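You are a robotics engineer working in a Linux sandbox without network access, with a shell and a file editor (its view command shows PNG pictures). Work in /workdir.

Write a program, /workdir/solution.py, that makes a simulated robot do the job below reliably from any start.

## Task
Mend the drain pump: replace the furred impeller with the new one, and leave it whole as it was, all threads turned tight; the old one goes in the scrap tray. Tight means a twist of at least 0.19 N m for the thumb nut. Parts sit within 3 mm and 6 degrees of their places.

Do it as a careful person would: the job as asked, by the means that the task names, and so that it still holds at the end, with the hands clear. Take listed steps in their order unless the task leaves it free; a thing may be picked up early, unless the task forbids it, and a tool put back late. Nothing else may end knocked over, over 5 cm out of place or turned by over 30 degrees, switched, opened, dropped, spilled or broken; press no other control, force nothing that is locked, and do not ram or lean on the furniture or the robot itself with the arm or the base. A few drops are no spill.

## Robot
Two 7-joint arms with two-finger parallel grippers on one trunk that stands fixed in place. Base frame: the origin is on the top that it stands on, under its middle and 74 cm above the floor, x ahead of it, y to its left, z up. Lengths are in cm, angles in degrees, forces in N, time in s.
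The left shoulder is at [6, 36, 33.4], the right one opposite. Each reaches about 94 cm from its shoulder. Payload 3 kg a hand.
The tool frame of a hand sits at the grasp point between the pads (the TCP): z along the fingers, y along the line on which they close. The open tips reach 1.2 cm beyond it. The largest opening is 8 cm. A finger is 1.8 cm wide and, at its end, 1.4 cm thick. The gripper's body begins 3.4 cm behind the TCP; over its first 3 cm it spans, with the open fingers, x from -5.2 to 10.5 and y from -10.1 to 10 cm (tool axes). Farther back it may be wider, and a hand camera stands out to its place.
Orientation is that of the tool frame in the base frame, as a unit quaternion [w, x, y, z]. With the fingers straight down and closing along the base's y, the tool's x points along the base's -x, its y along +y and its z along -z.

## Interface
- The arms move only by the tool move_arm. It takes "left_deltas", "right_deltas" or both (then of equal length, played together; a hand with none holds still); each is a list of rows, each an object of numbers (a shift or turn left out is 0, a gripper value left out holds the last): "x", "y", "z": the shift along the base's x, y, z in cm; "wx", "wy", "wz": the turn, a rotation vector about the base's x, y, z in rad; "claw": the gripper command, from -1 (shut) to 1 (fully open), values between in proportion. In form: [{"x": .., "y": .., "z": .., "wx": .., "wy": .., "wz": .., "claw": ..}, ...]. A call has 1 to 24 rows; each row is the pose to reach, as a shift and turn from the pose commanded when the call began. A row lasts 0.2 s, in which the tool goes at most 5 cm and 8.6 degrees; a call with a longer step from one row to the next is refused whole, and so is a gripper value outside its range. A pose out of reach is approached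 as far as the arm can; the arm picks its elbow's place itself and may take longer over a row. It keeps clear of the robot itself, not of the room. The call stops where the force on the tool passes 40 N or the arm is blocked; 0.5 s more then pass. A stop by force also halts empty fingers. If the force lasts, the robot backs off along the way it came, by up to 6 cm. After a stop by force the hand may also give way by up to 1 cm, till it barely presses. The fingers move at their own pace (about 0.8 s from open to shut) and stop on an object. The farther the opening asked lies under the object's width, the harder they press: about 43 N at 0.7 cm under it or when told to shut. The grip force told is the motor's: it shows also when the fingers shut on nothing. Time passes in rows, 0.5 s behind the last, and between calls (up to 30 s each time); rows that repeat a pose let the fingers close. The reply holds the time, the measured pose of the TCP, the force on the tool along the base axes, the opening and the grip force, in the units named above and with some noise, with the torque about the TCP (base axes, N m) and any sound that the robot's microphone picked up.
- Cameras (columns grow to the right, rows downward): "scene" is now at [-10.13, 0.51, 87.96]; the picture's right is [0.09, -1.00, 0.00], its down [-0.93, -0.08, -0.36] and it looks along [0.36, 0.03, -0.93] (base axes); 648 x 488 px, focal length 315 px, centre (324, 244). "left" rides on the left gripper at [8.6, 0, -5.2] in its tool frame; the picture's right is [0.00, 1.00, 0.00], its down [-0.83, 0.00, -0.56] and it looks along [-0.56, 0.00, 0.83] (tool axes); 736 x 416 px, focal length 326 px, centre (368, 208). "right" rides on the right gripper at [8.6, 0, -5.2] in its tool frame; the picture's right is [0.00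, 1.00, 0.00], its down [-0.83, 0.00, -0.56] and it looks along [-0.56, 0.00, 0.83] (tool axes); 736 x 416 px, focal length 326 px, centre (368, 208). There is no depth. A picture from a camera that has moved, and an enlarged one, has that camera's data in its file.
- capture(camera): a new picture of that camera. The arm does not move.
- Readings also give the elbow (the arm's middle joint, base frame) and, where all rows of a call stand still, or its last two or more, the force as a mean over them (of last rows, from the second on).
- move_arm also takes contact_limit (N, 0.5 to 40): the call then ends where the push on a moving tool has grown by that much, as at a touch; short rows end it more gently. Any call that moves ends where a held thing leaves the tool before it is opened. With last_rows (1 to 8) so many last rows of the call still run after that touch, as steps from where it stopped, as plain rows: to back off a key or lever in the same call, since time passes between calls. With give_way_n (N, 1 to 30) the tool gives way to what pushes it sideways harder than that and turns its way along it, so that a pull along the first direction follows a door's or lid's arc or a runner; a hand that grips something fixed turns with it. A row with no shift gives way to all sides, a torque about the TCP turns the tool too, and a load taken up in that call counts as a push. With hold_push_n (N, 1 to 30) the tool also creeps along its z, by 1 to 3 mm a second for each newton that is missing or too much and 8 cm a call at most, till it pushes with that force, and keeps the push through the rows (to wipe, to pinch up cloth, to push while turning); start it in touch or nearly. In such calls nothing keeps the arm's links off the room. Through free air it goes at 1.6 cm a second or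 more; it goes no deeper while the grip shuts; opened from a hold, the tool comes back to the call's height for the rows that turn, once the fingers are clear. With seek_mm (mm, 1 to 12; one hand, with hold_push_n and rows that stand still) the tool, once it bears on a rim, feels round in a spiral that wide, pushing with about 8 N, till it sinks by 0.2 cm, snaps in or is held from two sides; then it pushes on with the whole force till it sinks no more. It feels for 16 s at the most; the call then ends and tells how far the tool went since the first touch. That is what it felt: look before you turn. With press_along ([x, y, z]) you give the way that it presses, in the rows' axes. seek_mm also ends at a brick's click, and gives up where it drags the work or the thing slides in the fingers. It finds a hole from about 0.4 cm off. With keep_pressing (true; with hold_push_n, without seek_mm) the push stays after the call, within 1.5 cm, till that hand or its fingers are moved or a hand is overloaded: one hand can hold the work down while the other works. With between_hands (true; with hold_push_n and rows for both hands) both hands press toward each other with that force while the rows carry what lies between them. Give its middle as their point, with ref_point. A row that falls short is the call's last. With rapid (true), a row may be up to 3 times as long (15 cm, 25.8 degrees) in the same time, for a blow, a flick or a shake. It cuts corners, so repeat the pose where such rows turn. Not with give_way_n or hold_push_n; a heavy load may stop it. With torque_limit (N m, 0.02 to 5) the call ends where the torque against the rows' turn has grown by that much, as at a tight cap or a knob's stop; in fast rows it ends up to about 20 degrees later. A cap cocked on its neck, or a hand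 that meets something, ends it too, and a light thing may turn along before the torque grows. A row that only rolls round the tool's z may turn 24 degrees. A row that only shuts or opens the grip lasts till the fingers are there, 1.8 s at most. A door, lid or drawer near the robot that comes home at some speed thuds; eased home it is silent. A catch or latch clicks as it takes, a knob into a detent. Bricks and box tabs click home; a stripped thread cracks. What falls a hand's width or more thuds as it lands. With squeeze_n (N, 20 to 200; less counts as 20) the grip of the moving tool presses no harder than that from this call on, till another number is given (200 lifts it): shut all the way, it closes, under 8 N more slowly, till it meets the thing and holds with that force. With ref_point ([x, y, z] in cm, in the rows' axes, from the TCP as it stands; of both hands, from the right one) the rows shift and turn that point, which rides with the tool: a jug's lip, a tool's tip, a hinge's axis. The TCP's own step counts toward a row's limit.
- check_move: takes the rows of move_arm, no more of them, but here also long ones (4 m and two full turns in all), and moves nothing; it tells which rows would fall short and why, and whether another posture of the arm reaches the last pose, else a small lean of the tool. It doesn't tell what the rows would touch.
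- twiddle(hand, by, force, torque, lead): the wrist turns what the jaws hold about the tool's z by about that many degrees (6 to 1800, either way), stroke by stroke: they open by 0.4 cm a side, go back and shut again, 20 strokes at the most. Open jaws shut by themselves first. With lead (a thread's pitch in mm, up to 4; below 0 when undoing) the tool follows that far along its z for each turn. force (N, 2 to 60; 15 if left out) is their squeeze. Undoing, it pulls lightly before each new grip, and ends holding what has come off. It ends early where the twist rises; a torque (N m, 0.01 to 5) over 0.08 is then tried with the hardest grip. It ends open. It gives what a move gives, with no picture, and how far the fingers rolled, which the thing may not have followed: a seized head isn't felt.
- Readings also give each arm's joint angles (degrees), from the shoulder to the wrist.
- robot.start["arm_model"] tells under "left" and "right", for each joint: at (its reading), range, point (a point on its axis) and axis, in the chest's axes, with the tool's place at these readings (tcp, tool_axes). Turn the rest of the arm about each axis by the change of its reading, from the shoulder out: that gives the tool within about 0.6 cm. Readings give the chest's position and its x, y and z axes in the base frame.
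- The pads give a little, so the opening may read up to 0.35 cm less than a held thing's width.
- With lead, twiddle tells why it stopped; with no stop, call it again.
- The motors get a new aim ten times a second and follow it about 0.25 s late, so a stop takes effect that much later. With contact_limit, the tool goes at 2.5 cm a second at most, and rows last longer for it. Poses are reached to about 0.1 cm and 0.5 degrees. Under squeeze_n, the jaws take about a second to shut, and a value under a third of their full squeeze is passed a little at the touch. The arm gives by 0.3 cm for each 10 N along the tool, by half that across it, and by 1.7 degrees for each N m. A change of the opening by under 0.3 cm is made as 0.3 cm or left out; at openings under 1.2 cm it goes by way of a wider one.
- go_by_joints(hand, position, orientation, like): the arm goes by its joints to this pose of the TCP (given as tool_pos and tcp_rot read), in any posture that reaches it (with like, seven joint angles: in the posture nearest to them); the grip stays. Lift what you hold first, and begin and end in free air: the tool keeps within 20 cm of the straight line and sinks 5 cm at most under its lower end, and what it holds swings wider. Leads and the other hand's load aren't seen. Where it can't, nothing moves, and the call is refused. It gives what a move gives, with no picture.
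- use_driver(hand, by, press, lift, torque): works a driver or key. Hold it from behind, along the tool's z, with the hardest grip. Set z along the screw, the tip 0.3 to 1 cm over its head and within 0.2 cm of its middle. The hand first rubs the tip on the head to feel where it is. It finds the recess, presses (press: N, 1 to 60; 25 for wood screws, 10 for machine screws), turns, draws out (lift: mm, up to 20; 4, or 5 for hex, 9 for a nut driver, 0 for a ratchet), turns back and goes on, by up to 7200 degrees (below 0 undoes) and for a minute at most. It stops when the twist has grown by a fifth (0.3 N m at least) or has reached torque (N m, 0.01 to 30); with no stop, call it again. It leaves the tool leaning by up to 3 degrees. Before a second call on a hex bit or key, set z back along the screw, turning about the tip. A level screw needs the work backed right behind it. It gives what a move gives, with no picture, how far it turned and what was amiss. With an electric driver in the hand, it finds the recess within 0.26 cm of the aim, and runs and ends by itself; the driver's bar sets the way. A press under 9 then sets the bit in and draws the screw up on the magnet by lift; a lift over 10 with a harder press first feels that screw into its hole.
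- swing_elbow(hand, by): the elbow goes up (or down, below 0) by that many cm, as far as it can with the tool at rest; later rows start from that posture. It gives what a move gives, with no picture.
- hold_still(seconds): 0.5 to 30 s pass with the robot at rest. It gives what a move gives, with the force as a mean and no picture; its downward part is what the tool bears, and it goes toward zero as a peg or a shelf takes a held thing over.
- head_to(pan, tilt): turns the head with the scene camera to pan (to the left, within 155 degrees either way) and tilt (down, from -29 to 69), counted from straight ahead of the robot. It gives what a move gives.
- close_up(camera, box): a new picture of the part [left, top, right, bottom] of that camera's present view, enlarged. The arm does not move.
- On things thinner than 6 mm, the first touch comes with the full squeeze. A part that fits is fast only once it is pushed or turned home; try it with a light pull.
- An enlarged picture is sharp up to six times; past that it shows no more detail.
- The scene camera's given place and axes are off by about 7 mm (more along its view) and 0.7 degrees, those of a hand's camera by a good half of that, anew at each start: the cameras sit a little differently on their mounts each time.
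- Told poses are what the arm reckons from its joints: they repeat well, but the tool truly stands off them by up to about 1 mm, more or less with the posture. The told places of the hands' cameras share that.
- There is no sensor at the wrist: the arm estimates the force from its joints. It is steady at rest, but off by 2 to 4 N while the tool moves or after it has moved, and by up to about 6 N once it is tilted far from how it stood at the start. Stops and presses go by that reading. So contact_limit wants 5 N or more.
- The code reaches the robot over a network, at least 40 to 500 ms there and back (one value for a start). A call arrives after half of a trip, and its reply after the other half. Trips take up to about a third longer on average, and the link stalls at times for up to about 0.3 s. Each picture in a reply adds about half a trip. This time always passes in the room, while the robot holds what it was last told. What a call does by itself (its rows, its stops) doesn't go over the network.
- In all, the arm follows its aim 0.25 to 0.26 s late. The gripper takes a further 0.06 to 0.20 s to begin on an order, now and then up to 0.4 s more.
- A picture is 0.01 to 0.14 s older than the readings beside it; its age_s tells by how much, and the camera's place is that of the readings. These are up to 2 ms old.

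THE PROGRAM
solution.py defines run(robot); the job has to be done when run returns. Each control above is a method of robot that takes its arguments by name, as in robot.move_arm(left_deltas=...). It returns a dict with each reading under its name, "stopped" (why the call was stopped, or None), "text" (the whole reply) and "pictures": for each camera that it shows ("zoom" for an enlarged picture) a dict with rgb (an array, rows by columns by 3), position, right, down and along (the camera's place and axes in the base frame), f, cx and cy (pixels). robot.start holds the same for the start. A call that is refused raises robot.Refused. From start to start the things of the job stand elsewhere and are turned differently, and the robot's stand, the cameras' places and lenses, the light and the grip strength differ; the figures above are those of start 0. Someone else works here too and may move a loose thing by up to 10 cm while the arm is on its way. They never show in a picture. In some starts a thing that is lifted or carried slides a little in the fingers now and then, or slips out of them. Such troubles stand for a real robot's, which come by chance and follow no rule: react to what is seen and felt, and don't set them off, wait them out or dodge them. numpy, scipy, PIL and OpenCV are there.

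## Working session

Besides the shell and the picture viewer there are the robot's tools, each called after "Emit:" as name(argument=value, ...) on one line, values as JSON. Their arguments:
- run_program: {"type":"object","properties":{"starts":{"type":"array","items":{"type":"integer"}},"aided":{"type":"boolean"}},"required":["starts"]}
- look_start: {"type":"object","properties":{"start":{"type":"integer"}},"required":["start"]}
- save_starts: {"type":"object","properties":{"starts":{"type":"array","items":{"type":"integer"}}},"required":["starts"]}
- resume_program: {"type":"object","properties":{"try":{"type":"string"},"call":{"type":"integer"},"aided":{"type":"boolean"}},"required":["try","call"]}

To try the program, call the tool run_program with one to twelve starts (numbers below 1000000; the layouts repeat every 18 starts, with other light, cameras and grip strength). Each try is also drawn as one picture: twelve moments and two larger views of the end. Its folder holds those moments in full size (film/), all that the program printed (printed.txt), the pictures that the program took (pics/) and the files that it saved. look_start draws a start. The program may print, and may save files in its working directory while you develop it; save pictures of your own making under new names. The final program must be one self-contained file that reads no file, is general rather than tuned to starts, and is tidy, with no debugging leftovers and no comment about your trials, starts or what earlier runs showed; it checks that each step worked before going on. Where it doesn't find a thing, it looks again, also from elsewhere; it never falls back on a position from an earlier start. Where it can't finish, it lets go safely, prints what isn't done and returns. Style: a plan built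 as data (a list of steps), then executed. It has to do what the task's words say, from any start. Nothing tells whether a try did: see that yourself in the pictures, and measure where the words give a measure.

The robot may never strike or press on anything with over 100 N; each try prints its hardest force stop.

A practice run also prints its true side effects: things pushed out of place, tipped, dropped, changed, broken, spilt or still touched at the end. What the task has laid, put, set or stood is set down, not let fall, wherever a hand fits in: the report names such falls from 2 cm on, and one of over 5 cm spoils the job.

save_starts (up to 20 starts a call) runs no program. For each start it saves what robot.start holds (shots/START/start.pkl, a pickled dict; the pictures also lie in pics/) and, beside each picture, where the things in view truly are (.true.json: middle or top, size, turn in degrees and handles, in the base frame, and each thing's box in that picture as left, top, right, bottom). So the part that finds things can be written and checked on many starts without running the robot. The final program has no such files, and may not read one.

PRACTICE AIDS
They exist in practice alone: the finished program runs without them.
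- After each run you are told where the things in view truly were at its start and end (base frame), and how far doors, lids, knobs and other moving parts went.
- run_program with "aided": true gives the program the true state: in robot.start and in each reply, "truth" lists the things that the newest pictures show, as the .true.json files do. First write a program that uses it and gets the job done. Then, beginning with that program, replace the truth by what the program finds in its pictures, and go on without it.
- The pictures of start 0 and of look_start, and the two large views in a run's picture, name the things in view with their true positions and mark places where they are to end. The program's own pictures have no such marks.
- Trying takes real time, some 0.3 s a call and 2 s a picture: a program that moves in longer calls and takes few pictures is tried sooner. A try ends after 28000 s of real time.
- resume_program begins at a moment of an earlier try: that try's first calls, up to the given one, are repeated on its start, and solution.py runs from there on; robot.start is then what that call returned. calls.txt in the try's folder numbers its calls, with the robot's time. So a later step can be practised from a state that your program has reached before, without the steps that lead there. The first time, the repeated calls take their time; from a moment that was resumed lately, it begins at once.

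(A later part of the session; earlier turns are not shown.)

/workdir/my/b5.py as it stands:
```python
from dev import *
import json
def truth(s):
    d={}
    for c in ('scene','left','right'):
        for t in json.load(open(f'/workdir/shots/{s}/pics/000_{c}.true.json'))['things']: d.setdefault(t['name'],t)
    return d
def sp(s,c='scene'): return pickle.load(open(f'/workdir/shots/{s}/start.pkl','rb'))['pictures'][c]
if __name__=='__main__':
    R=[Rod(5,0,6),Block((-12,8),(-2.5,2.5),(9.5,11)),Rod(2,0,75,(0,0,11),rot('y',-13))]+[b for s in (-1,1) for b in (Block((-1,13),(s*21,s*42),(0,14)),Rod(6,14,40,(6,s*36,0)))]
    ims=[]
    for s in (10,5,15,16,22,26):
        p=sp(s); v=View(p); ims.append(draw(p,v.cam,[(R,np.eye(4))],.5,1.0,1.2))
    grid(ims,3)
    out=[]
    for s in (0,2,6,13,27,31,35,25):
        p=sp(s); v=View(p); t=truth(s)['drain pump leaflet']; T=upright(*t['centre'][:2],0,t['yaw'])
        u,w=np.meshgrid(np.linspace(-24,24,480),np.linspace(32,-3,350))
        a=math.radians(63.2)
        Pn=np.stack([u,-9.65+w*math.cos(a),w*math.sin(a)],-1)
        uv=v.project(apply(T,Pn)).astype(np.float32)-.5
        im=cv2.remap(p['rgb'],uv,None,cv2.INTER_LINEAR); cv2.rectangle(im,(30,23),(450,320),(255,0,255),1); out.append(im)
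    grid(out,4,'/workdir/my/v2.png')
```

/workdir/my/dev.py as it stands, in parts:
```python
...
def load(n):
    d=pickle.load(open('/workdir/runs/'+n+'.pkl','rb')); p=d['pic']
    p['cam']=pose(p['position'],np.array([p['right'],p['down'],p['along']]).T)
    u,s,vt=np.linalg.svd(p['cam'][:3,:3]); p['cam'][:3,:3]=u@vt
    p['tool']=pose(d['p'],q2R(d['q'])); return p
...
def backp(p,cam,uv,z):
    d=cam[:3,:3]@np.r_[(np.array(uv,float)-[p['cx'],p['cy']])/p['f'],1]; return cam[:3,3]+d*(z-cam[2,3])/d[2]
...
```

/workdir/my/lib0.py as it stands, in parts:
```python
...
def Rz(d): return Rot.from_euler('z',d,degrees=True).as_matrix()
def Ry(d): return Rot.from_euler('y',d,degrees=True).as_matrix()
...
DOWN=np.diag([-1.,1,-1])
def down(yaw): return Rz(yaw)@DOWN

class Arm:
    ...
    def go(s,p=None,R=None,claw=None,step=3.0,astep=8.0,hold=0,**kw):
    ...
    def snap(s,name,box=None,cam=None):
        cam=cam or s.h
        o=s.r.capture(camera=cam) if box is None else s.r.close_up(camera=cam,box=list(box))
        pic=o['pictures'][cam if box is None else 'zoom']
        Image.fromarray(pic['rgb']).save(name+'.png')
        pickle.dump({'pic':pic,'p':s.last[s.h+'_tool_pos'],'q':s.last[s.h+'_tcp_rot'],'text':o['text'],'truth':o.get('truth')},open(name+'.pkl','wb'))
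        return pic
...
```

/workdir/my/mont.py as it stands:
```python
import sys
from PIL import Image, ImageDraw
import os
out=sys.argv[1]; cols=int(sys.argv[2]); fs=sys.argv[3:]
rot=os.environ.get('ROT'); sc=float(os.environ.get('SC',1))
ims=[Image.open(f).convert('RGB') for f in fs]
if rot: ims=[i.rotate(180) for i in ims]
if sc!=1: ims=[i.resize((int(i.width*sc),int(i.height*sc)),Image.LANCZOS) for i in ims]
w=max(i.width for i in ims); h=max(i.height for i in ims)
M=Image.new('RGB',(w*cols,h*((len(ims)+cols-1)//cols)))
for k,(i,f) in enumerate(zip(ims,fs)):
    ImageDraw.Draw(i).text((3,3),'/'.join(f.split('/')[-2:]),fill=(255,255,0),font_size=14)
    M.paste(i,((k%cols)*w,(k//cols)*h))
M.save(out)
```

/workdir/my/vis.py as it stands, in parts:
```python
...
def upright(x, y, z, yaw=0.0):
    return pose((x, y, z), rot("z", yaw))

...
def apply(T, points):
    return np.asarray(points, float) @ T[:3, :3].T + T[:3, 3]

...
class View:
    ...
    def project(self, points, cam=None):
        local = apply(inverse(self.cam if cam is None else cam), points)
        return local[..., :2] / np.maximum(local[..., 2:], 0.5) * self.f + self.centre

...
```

View /workdir/my/v.png

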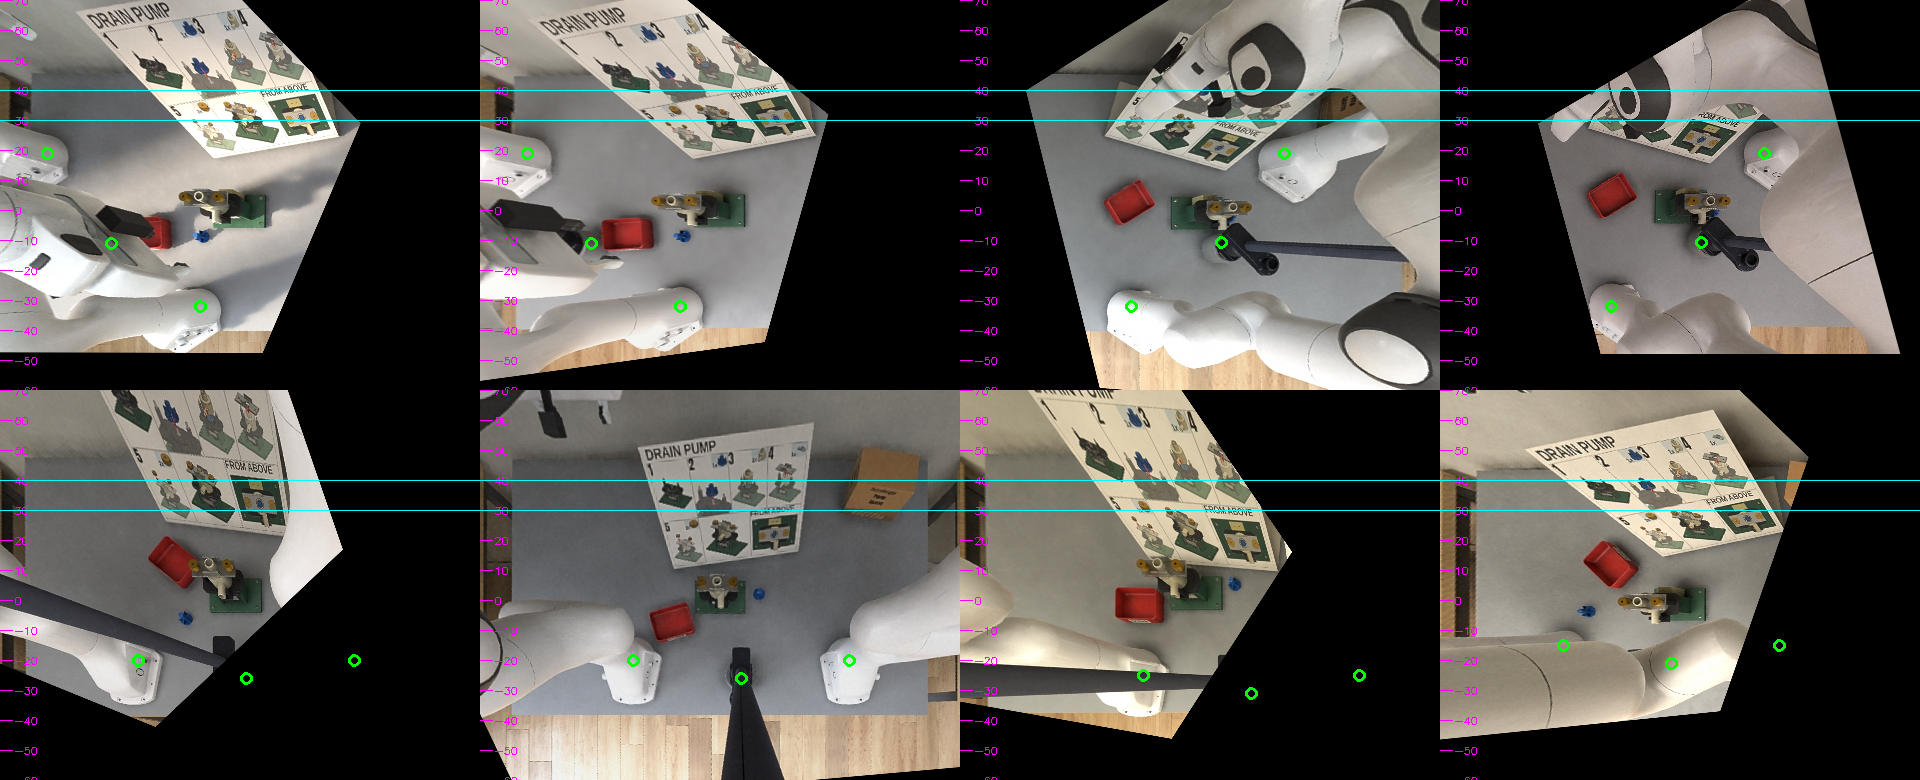

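```bash
cd /workdir && cp my/lib0.py solution.py && cat >> solution.py <<'EOF'

def run(robot):
    A=Arm(robot,'left')
    for k,(p,yaw,t) in enumerate([([42,36,45],0,-65),([42,36,45],-35,-65),([40,25,60],-35,-75)]):
        A.go(p,Rz(yaw)@Ry(t)@DOWN,hold=2); A.snap(f'wall{k}')
    A.go([40,36,45],down(0))
    o=robot.check_move(left_deltas=[dict(wz=1.),dict(wz=2.),dict(wz=3.),dict(wz=4.),dict(wz=5.)]); print({k:v for k,v in o.items() if k!='pictures'})
EOF
```

```text
(no output)
```

Emit:
run_program(starts=[1])

```text
start 1: the program ran to its end; ended at 11 s after 8 calls; force stops 0; side effects: none; picture: runs/020_start1/film.png
truly, at the start (base frame, cm): new impeller middle [19.0, 18.6, 1.3], turned -126.0 degrees; pump housing middle [24.4, 2.0, 9.9], turned -90.0 degrees; clamp plate middle [26.0, 2.0, 11.6], turned -90.0 degrees; thumb nut middle [26.0, 6.6, 11.8], turned -90.0 degrees; thumb nut middle [26.0, -2.6, 11.8], turned -90.0 degrees; scrap tray top [36.2, 20.7, 0.4], turned -129.0 degrees; drain pump leaflet middle [58.0, 2.8, 13.3], turned -97.0 degrees
truly, at the end (base frame, cm): new impeller middle [19.0, 18.6, 1.3], turned -126.0 degrees; pump housing middle [24.4, 2.0, 9.9], turned -90.0 degrees; clamp plate middle [26.0, 2.0, 11.6], turned -90.0 degrees; thumb nut middle [26.0, 6.6, 11.8], turned -90.0 degrees; thumb nut middle [26.0, -2.6, 11.8], turned -90.0 degrees; scrap tray top [36.2, 20.7, 0.4], turned -129.0 degrees; drain pump leaflet middle [58.0, 2.8, 13.3], turned -97.0 degrees
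{'stopped': None, 'text': 'left hand would fall short: row 4, 5 (row 4: joint 2, 7 at its end (1 is at the shoulder); short by 0.1 cm and 40.0 degrees; another posture of the arm reaches the last pose)', 'left hand would fall short': 'row 4, 5 (row 4: joint 2, 7 at its end (1 is at the shoulder); short by 0.1 cm and 40.0 degrees; another posture of the arm reaches the last pose)'}
```

```bash
cd /workdir && d=$(ls -d runs/*_start1 | tail -1); python3 my/mont.py my/v.png 2 $d/wall{0,1,2}.png runs/019_start18/pics/*scene.png
```

```text
(no output)
```

View /workdir/my/v.png

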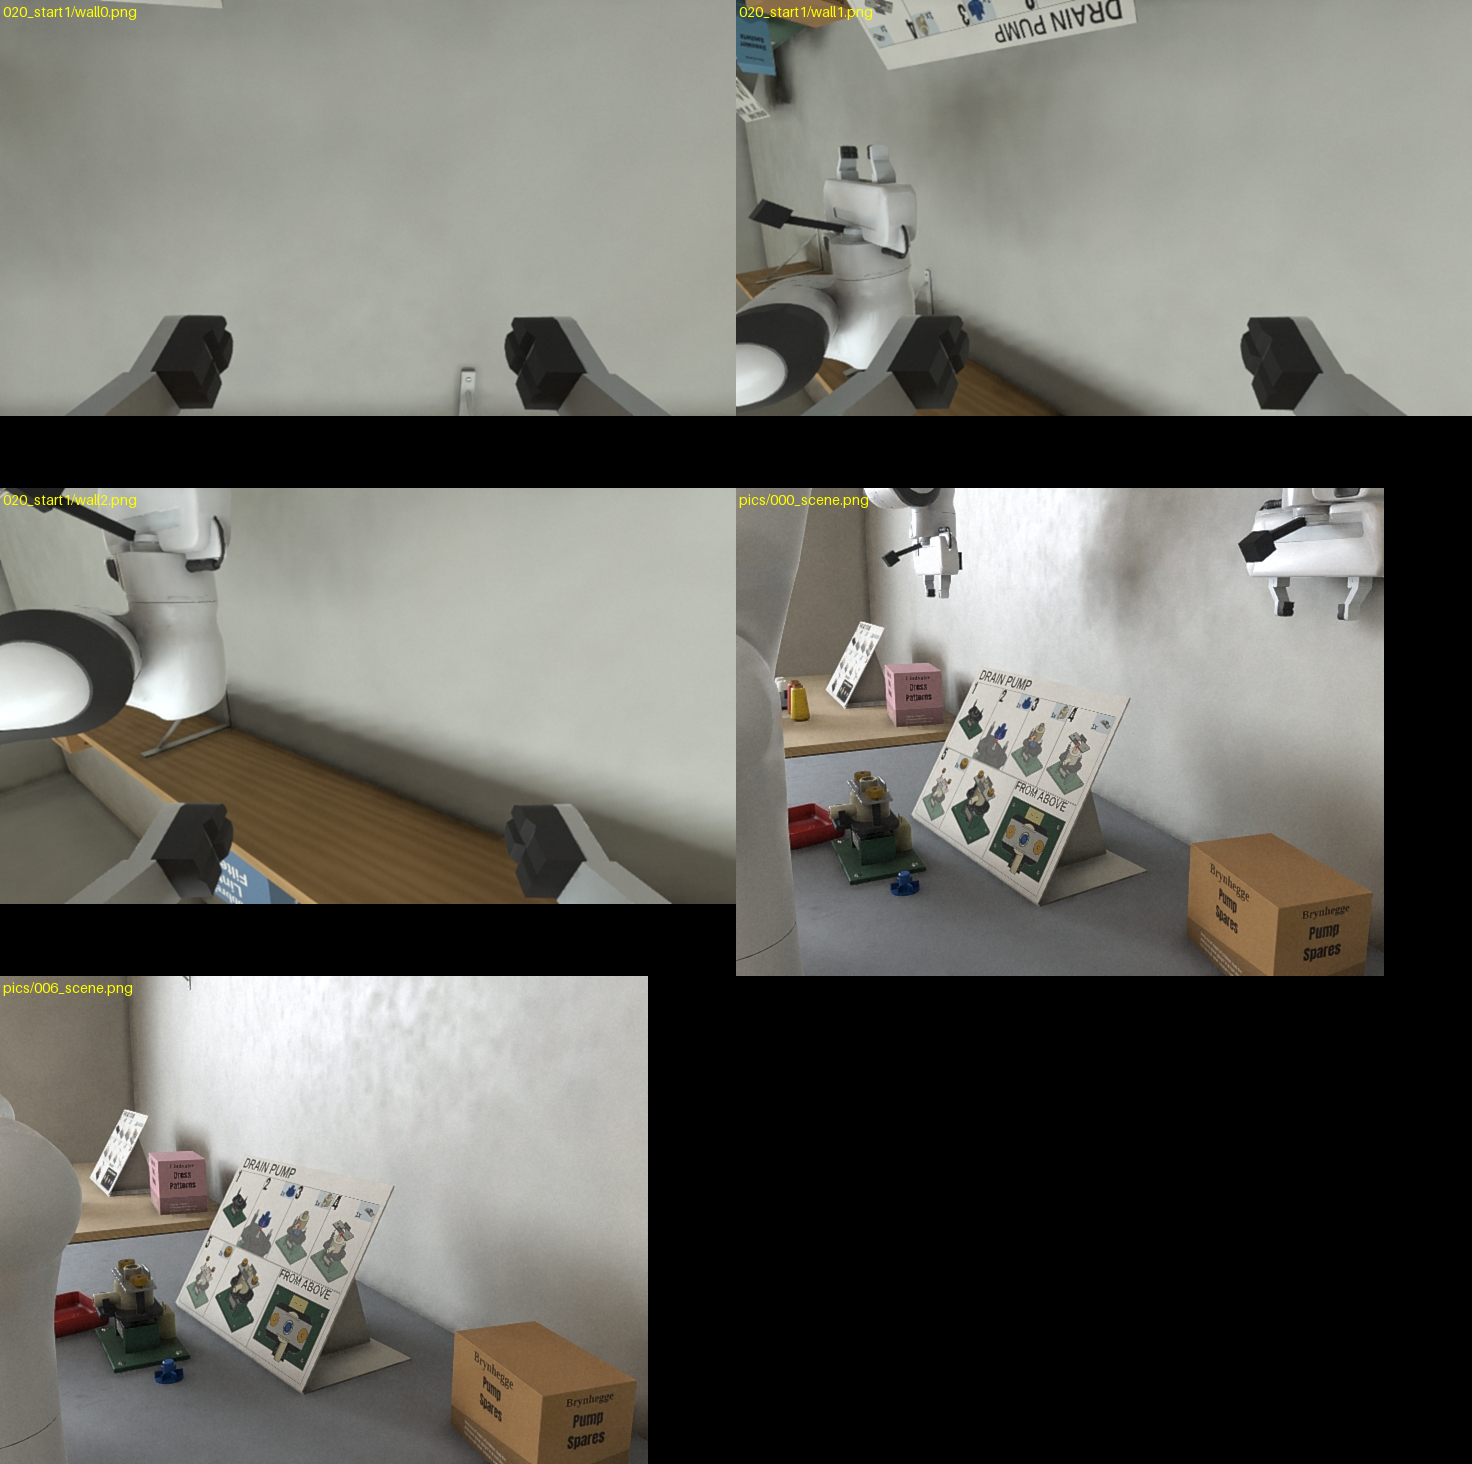

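```bash
cd /workdir && cat > my/b7.py <<'EOF'
from dev import *
np.set_printoptions(precision=1,suppress=True)
def onx(p,uv,x):
    c=p['cam']; d=c[:3,:3]@np.r_[(np.array(uv,float)-[p['cx'],p['cy']])/p['f'],1]; return c[:3,3]+d*(x-c[0,3])/d[0]
p=load('020_start1/wall2'); q=load('020_start1/wall0'); r=load('020_start1/wall1')
a=onx(p,(505,846-488),72.5); print('shelf at wall',a,onx(p,(232,727-488),72.5),onx(r,(1060-736,412),72.5))
print('front',backp(p,p['cam'],(305,900-488),a[2]),backp(p,p['cam'],(141,755-488),a[2]),backp(p,p['cam'],(85,742-488),a[2]))
print('bracket low',onx(q,(467,368),72.5),onx(r,(928-736,270),72.5))
EOF
python3 my/b7.py; ls runs/019_start18/pics; cat runs/019_start18/pics/004_left.json; SC=0.62 python3 my/mont.py my/v.png 4 $(for s in 18 24 26 31 30 28 34 22 32 27; do ls runs/019_start$s/pics/00[45]_{left,right}.png 2>/dev/null; done)
```

```text
shelf at wall [72.5 24.4 85.7] [ 72.5 -36.1  84.6] [72.5  5.5 84.1]
front [51.8  8.5 85.7] [ 55.4 -41.1  85.7] [ 50.9 -57.1  85.7]
bracket low [72.5 49.1 66.8] [ 72.5 -36.8  67. ]
000_left.json
000_left.png
000_right.json
000_right.png
000_scene.json
000_scene.png
004_left.json
004_left.png
005_right.json
005_right.png
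006_scene.json
006_scene.png
{"position": [24.99, 36.47, 80.93], "right": [1.0, 0.0012, -0.0014], "down": [0.0016, -0.9275, 0.3738], "along": [-0.0009, -0.3738, -0.9275], "f": 326.2, "cx": 368.0, "cy": 208.0, "age_s": 0.051}
```

View /workdir/my/v.png

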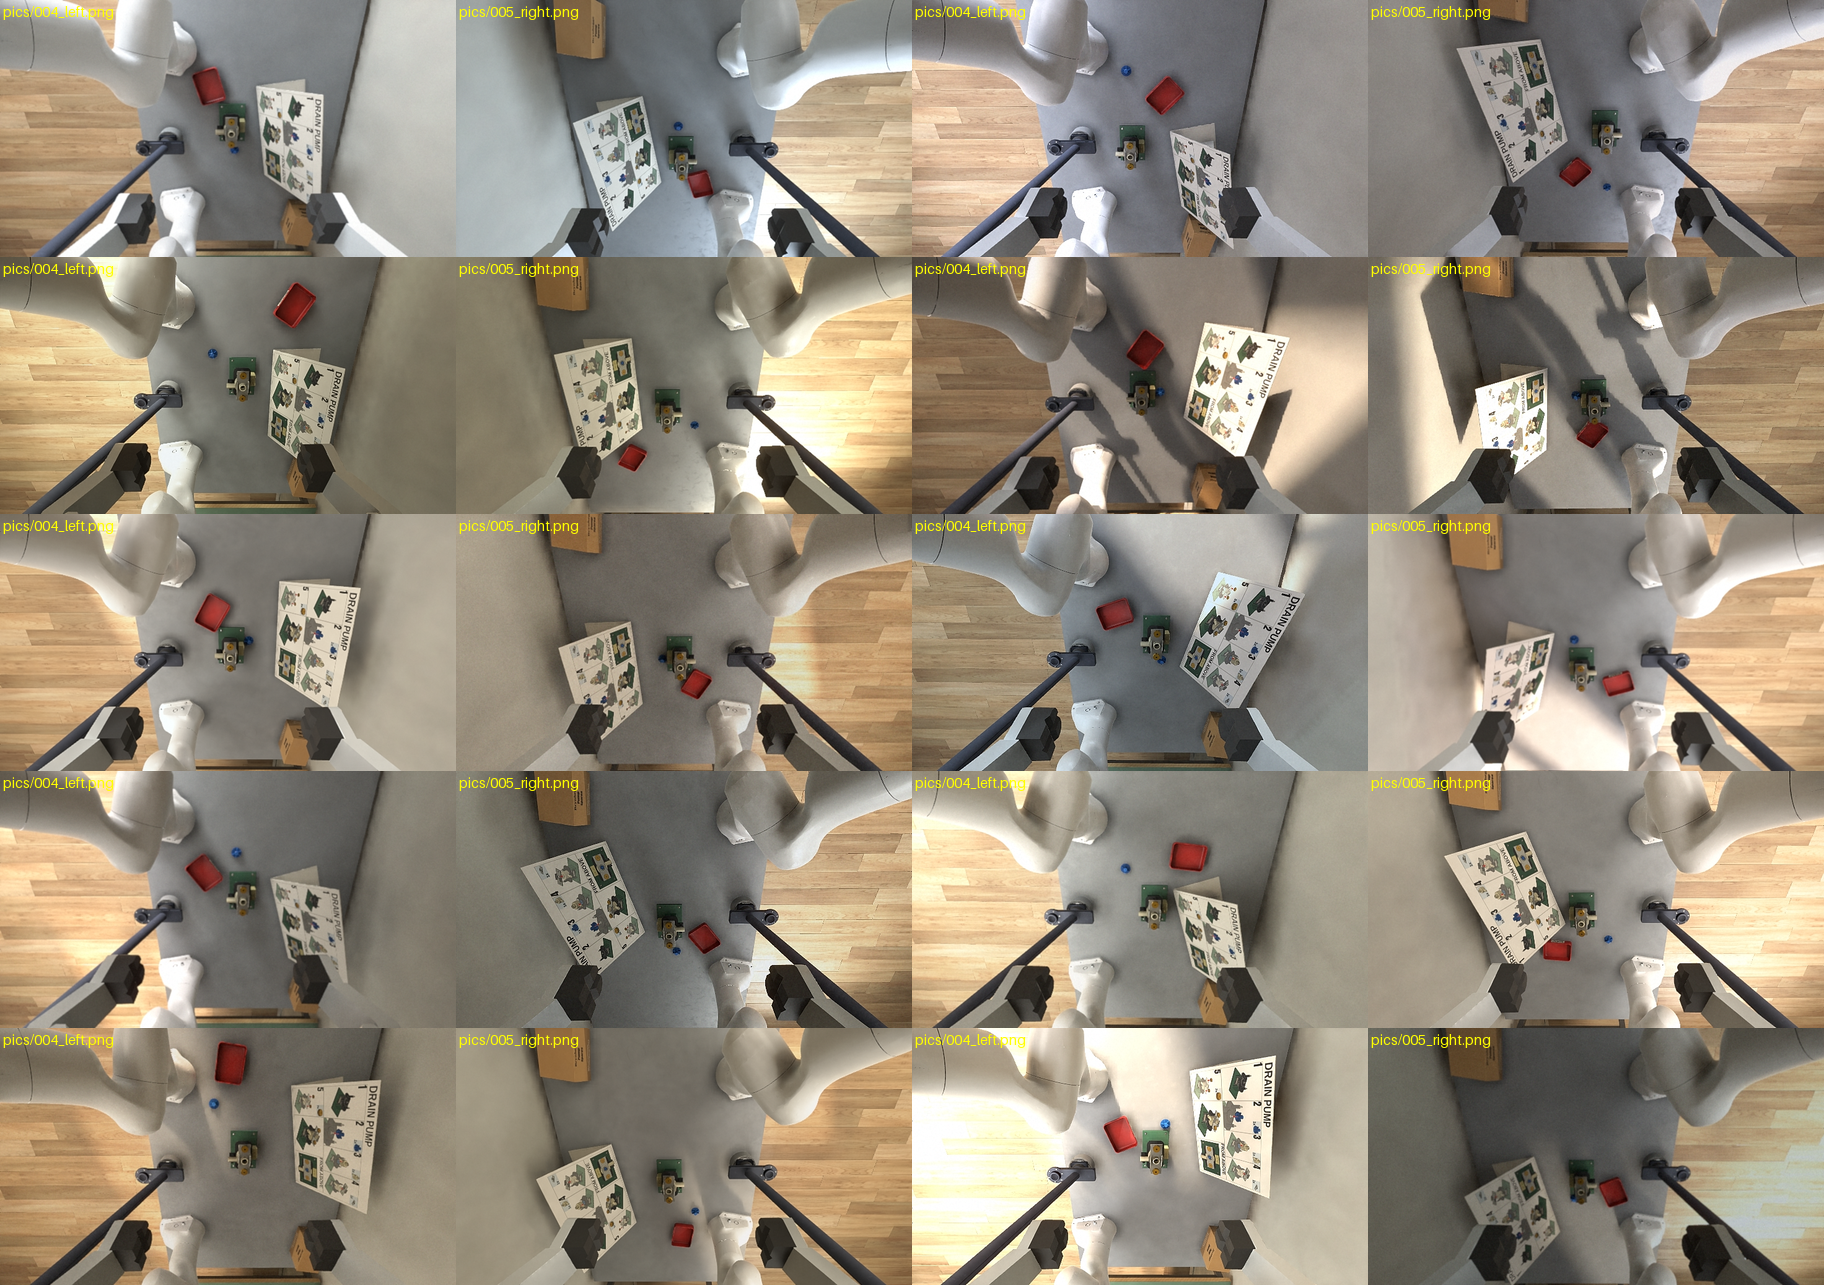

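```bash
cd /workdir
cat > my/b8.py <<'EOF'
from b5 import *
import glob
def pic(path):
    d=json.load(open(path[:-4]+'.json')); d['rgb']=np.array(Image.open(path).convert('RGB')); return d
def layout(s):
    d={}
    for k in (s%18,s%18+18):
        for n,t in truth(k).items(): d.setdefault(n,t)
    if s%18==15: d['new impeller']=dict(centre=[np.nan]*3,yaw=0)
    return d
def chroma(rgb):
    L=np.log(cv2.GaussianBlur(rgb.astype(np.float32),(0,0),1)+10); c=L[...,[0,2]]-L[...,[1]]
    return c-np.median(c.reshape(-1,2),0),L[...,1]-np.median(L[...,1])
if __name__=='__main__':
    np.set_printoptions(precision=2,suppress=True,linewidth=200)
    print('brass green red blue cream coil table leafgreen leafblue')
    for f in sorted(glob.glob('runs/019_start*/pics/00[45]_*.png')):
        s=int(f.split('start')[1].split('/')[0]); t=layout(s); p=pic(f); v=View(p); c,l=chroma(p['rgb'])
        T=upright(*t['clamp plate']['centre'][:2],0,t['clamp plate']['yaw']+90); sg=1 if 'left' in f else -1
        def best(P,d,r=3):
            u,w=v.project(np.array(P,float)).astype(int); q=c[max(w-r,0):w+r+1,max(u-r,0):u+r+1].reshape(-1,2)
            if not len(q): return np.array([0,0.])
            return q[np.argsort(q@np.array(d))[int(len(q)*.8)]]
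        Lf=upright(*t['drain pump leaflet']['centre'][:2],0,t['drain pump leaflet']['yaw']); face=lambda u,w:apply(Lf,[u,-9.65+w*.451,w*.893])
        print(s,*[best(*a) for a in ((apply(T,[0,4.6*sg,12.2]),(0,-1)),(apply(T,[0,7.5*sg,.6]),(-1,0)),(t['scrap tray']['top'],(1,0)),(t['new impeller']['centre'],(0,1)),(apply(T,[-5,-.8,9.3]),(0,-1)),(apply(T,[4.8,0,5]),(0,-1)),(apply(T,[-10,-18,0]),(0,1)),(face(6.3,4),(-1,0)),(face(-4.7,19.8),(0,1)))])
    for n,uvs in (('011_start1/tray2',[(365,130)]),('010_start1/lay_hous',[(330,210),(470,200)]),('010_start1/lay_nutA',[(350,215)]),('010_start1/imp1',[(368,200)]),('017_start1/c10',[(245,165)])):
        c,l=chroma(load(n)['rgb']); print(n,[(c[v,u],l[v,u]) for u,v in uvs])
EOF
python3 my/b8.py
```

```text
brass green red blue cream coil table leafgreen leafblue
18 [ 0.26 -0.93] [-0.32 -0.19] [ 0.89 -0.04] [-0.58  0.55] [ 0.06 -0.13] [ 0.06 -0.27] [-0.02  0.04] [-0.03 -0.04] [0.16 0.27]
18 [ 0.21 -0.59] [-0.2  -0.09] [0.86 0.02] [-0.58  0.52] [ 0.07 -0.12] [ 0.06 -0.27] [-0.03  0.05] [-0.19 -0.09] [-0.    0.19]
22 [ 0.26 -0.87] [-0.33 -0.13] [ 1.06 -0.04] [-0.58  0.58] [ 0.02 -0.1 ] [ 0.06 -0.3 ] [-0.04  0.06] [-0.01 -0.01] [-0.02  0.38]
22 [ 0.25 -0.84] [-0.3  -0.12] [ 1.09 -0.02] [-0.62  0.6 ] [ 0.02 -0.08] [ 0.09 -0.3 ] [-0.03  0.07] [-0.25 -0.13] [-0.29  0.42]
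24 [ 0.26 -0.77] [-0.33 -0.13] [1.07 0.  ] [-0.59  0.59] [-0.   -0.05] [ 0.1  -0.34] [-0.03  0.08] [-0.04 -0.02] [0.01 0.24]
24 [ 0.25 -0.84] [-0.3  -0.11] [ 1.12 -0.04] [-0.47  0.51] [ 0.03 -0.08] [ 0.05 -0.29] [-0.04  0.08] [-0.23 -0.11] [-0.25  0.44]
26 [ 0.29 -0.95] [-0.39 -0.13] [ 1.14 -0.04] [-0.61  0.61] [-0.09 -0.09] [ 0.06 -0.27] [-0.05  0.08] [-0.23 -0.09] [-0.32  0.43]
26 [ 0.27 -0.89] [-0.31 -0.13] [ 1.13 -0.08] [-0.46  0.54] [-0.06 -0.05] [ 0.06 -0.28] [-0.04  0.07] [-0.09 -0.08] [-0.05  0.11]
27 [ 0.28 -0.85] [-0.36 -0.2 ] [ 1.02 -0.02] [-0.74  0.51] [ 0.04 -0.1 ] [ 0.11 -0.33] [-0.01  0.07] [-0.11 -0.1 ] [-0.15  0.42]
27 [ 0.31 -0.97] [-0.3  -0.09] [ 1.11 -0.  ] [-0.55  0.55] [ 0.04 -0.1 ] [ 0.09 -0.34] [-0.02  0.08] [-0.1  -0.09] [0.04 0.4 ]
28 [ 0.26 -0.92] [-0.38 -0.14] [0.87 0.01] [-0.58  0.58] [-0.   -0.09] [ 0.06 -0.31] [-0.06  0.06] [-0.2  -0.06] [-0.21  0.47]
28 [ 0.25 -0.7 ] [-0.3  -0.13] [0.89 0.01] [-0.55  0.54] [ 0.02 -0.1 ] [ 0.08 -0.27] [-0.05  0.06] [-0.1  -0.05] [-0.02  0.34]
30 [ 0.28 -0.94] [-0.33 -0.15] [ 0.93 -0.  ] [-0.69  0.58] [ 0.03 -0.09] [ 0.08 -0.3 ] [-0.03  0.05] [-0.08 -0.08] [-0.05  0.4 ]
30 [ 0.28 -0.81] [-0.29 -0.13] [ 1.1  -0.04] [-0.46  0.51] [ 0.03 -0.08] [ 0.08 -0.28] [-0.03  0.06] [-0.13 -0.07] [-0.    0.38]
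31 [ 0.23 -0.94] [-0.3  -0.14] [ 0.98 -0.02] [-0.67  0.56] [ 0.03 -0.08] [ 0.06 -0.31] [-0.02  0.03] [-0.09 -0.03] [-0.15  0.36]
31 [ 0.28 -0.84] [-0.29 -0.11] [ 1.07 -0.04] [-0.55  0.48] [-0.01 -0.1 ] [ 0.08 -0.33] [-0.01  0.03] [-0.15 -0.14] [-0.11  0.32]
32 [ 0.29 -0.94] [-0.33 -0.15] [ 1.13 -0.05] [-0.63  0.52] [ 0.06 -0.1 ] [ 0.12 -0.33] [-0.02  0.07] [-0.1  -0.09] [0.03 0.39]
32 [ 0.27 -0.9 ] [-0.29 -0.12] [ 1.09 -0.03] [-0.53  0.54] [ 0.04 -0.09] [ 0.09 -0.31] [-0.01  0.06] [-0.08 -0.1 ] [0.02 0.  ]
34 [ 0.27 -0.92] [-0.39 -0.16] [ 0.97 -0.01] [-0.54  0.56] [-0.02 -0.12] [ 0.08 -0.25] [-0.04  0.07] [-0.16 -0.1 ] [-0.06  0.24]
34 [ 0.28 -0.84] [-0.3  -0.12] [1.04 0.  ] [-0.49  0.61] [ 0.02 -0.11] [ 0.06 -0.28] [-0.04  0.08] [-0.24 -0.13] [-0.15  0.43]
011_start1/tray2 [(array([ 0.17, -0.3 ], dtype=float32), np.float32(-0.04269743))]
010_start1/lay_hous [(array([ 0.08, -0.16], dtype=float32), np.float32(0.09775543)), (array([ 0.06, -0.15], dtype=float32), np.float32(0.31783295))]
010_start1/lay_nutA [(array([ 0.3 , -1.16], dtype=float32), np.float32(-0.45327044))]
010_start1/imp1 [(array([0.02, 0.02], dtype=float32), np.float32(-1.0983968))]
017_start1/c10 [(array([ 0.07, -0.61], dtype=float32), np.float32(0.45117664))]
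```

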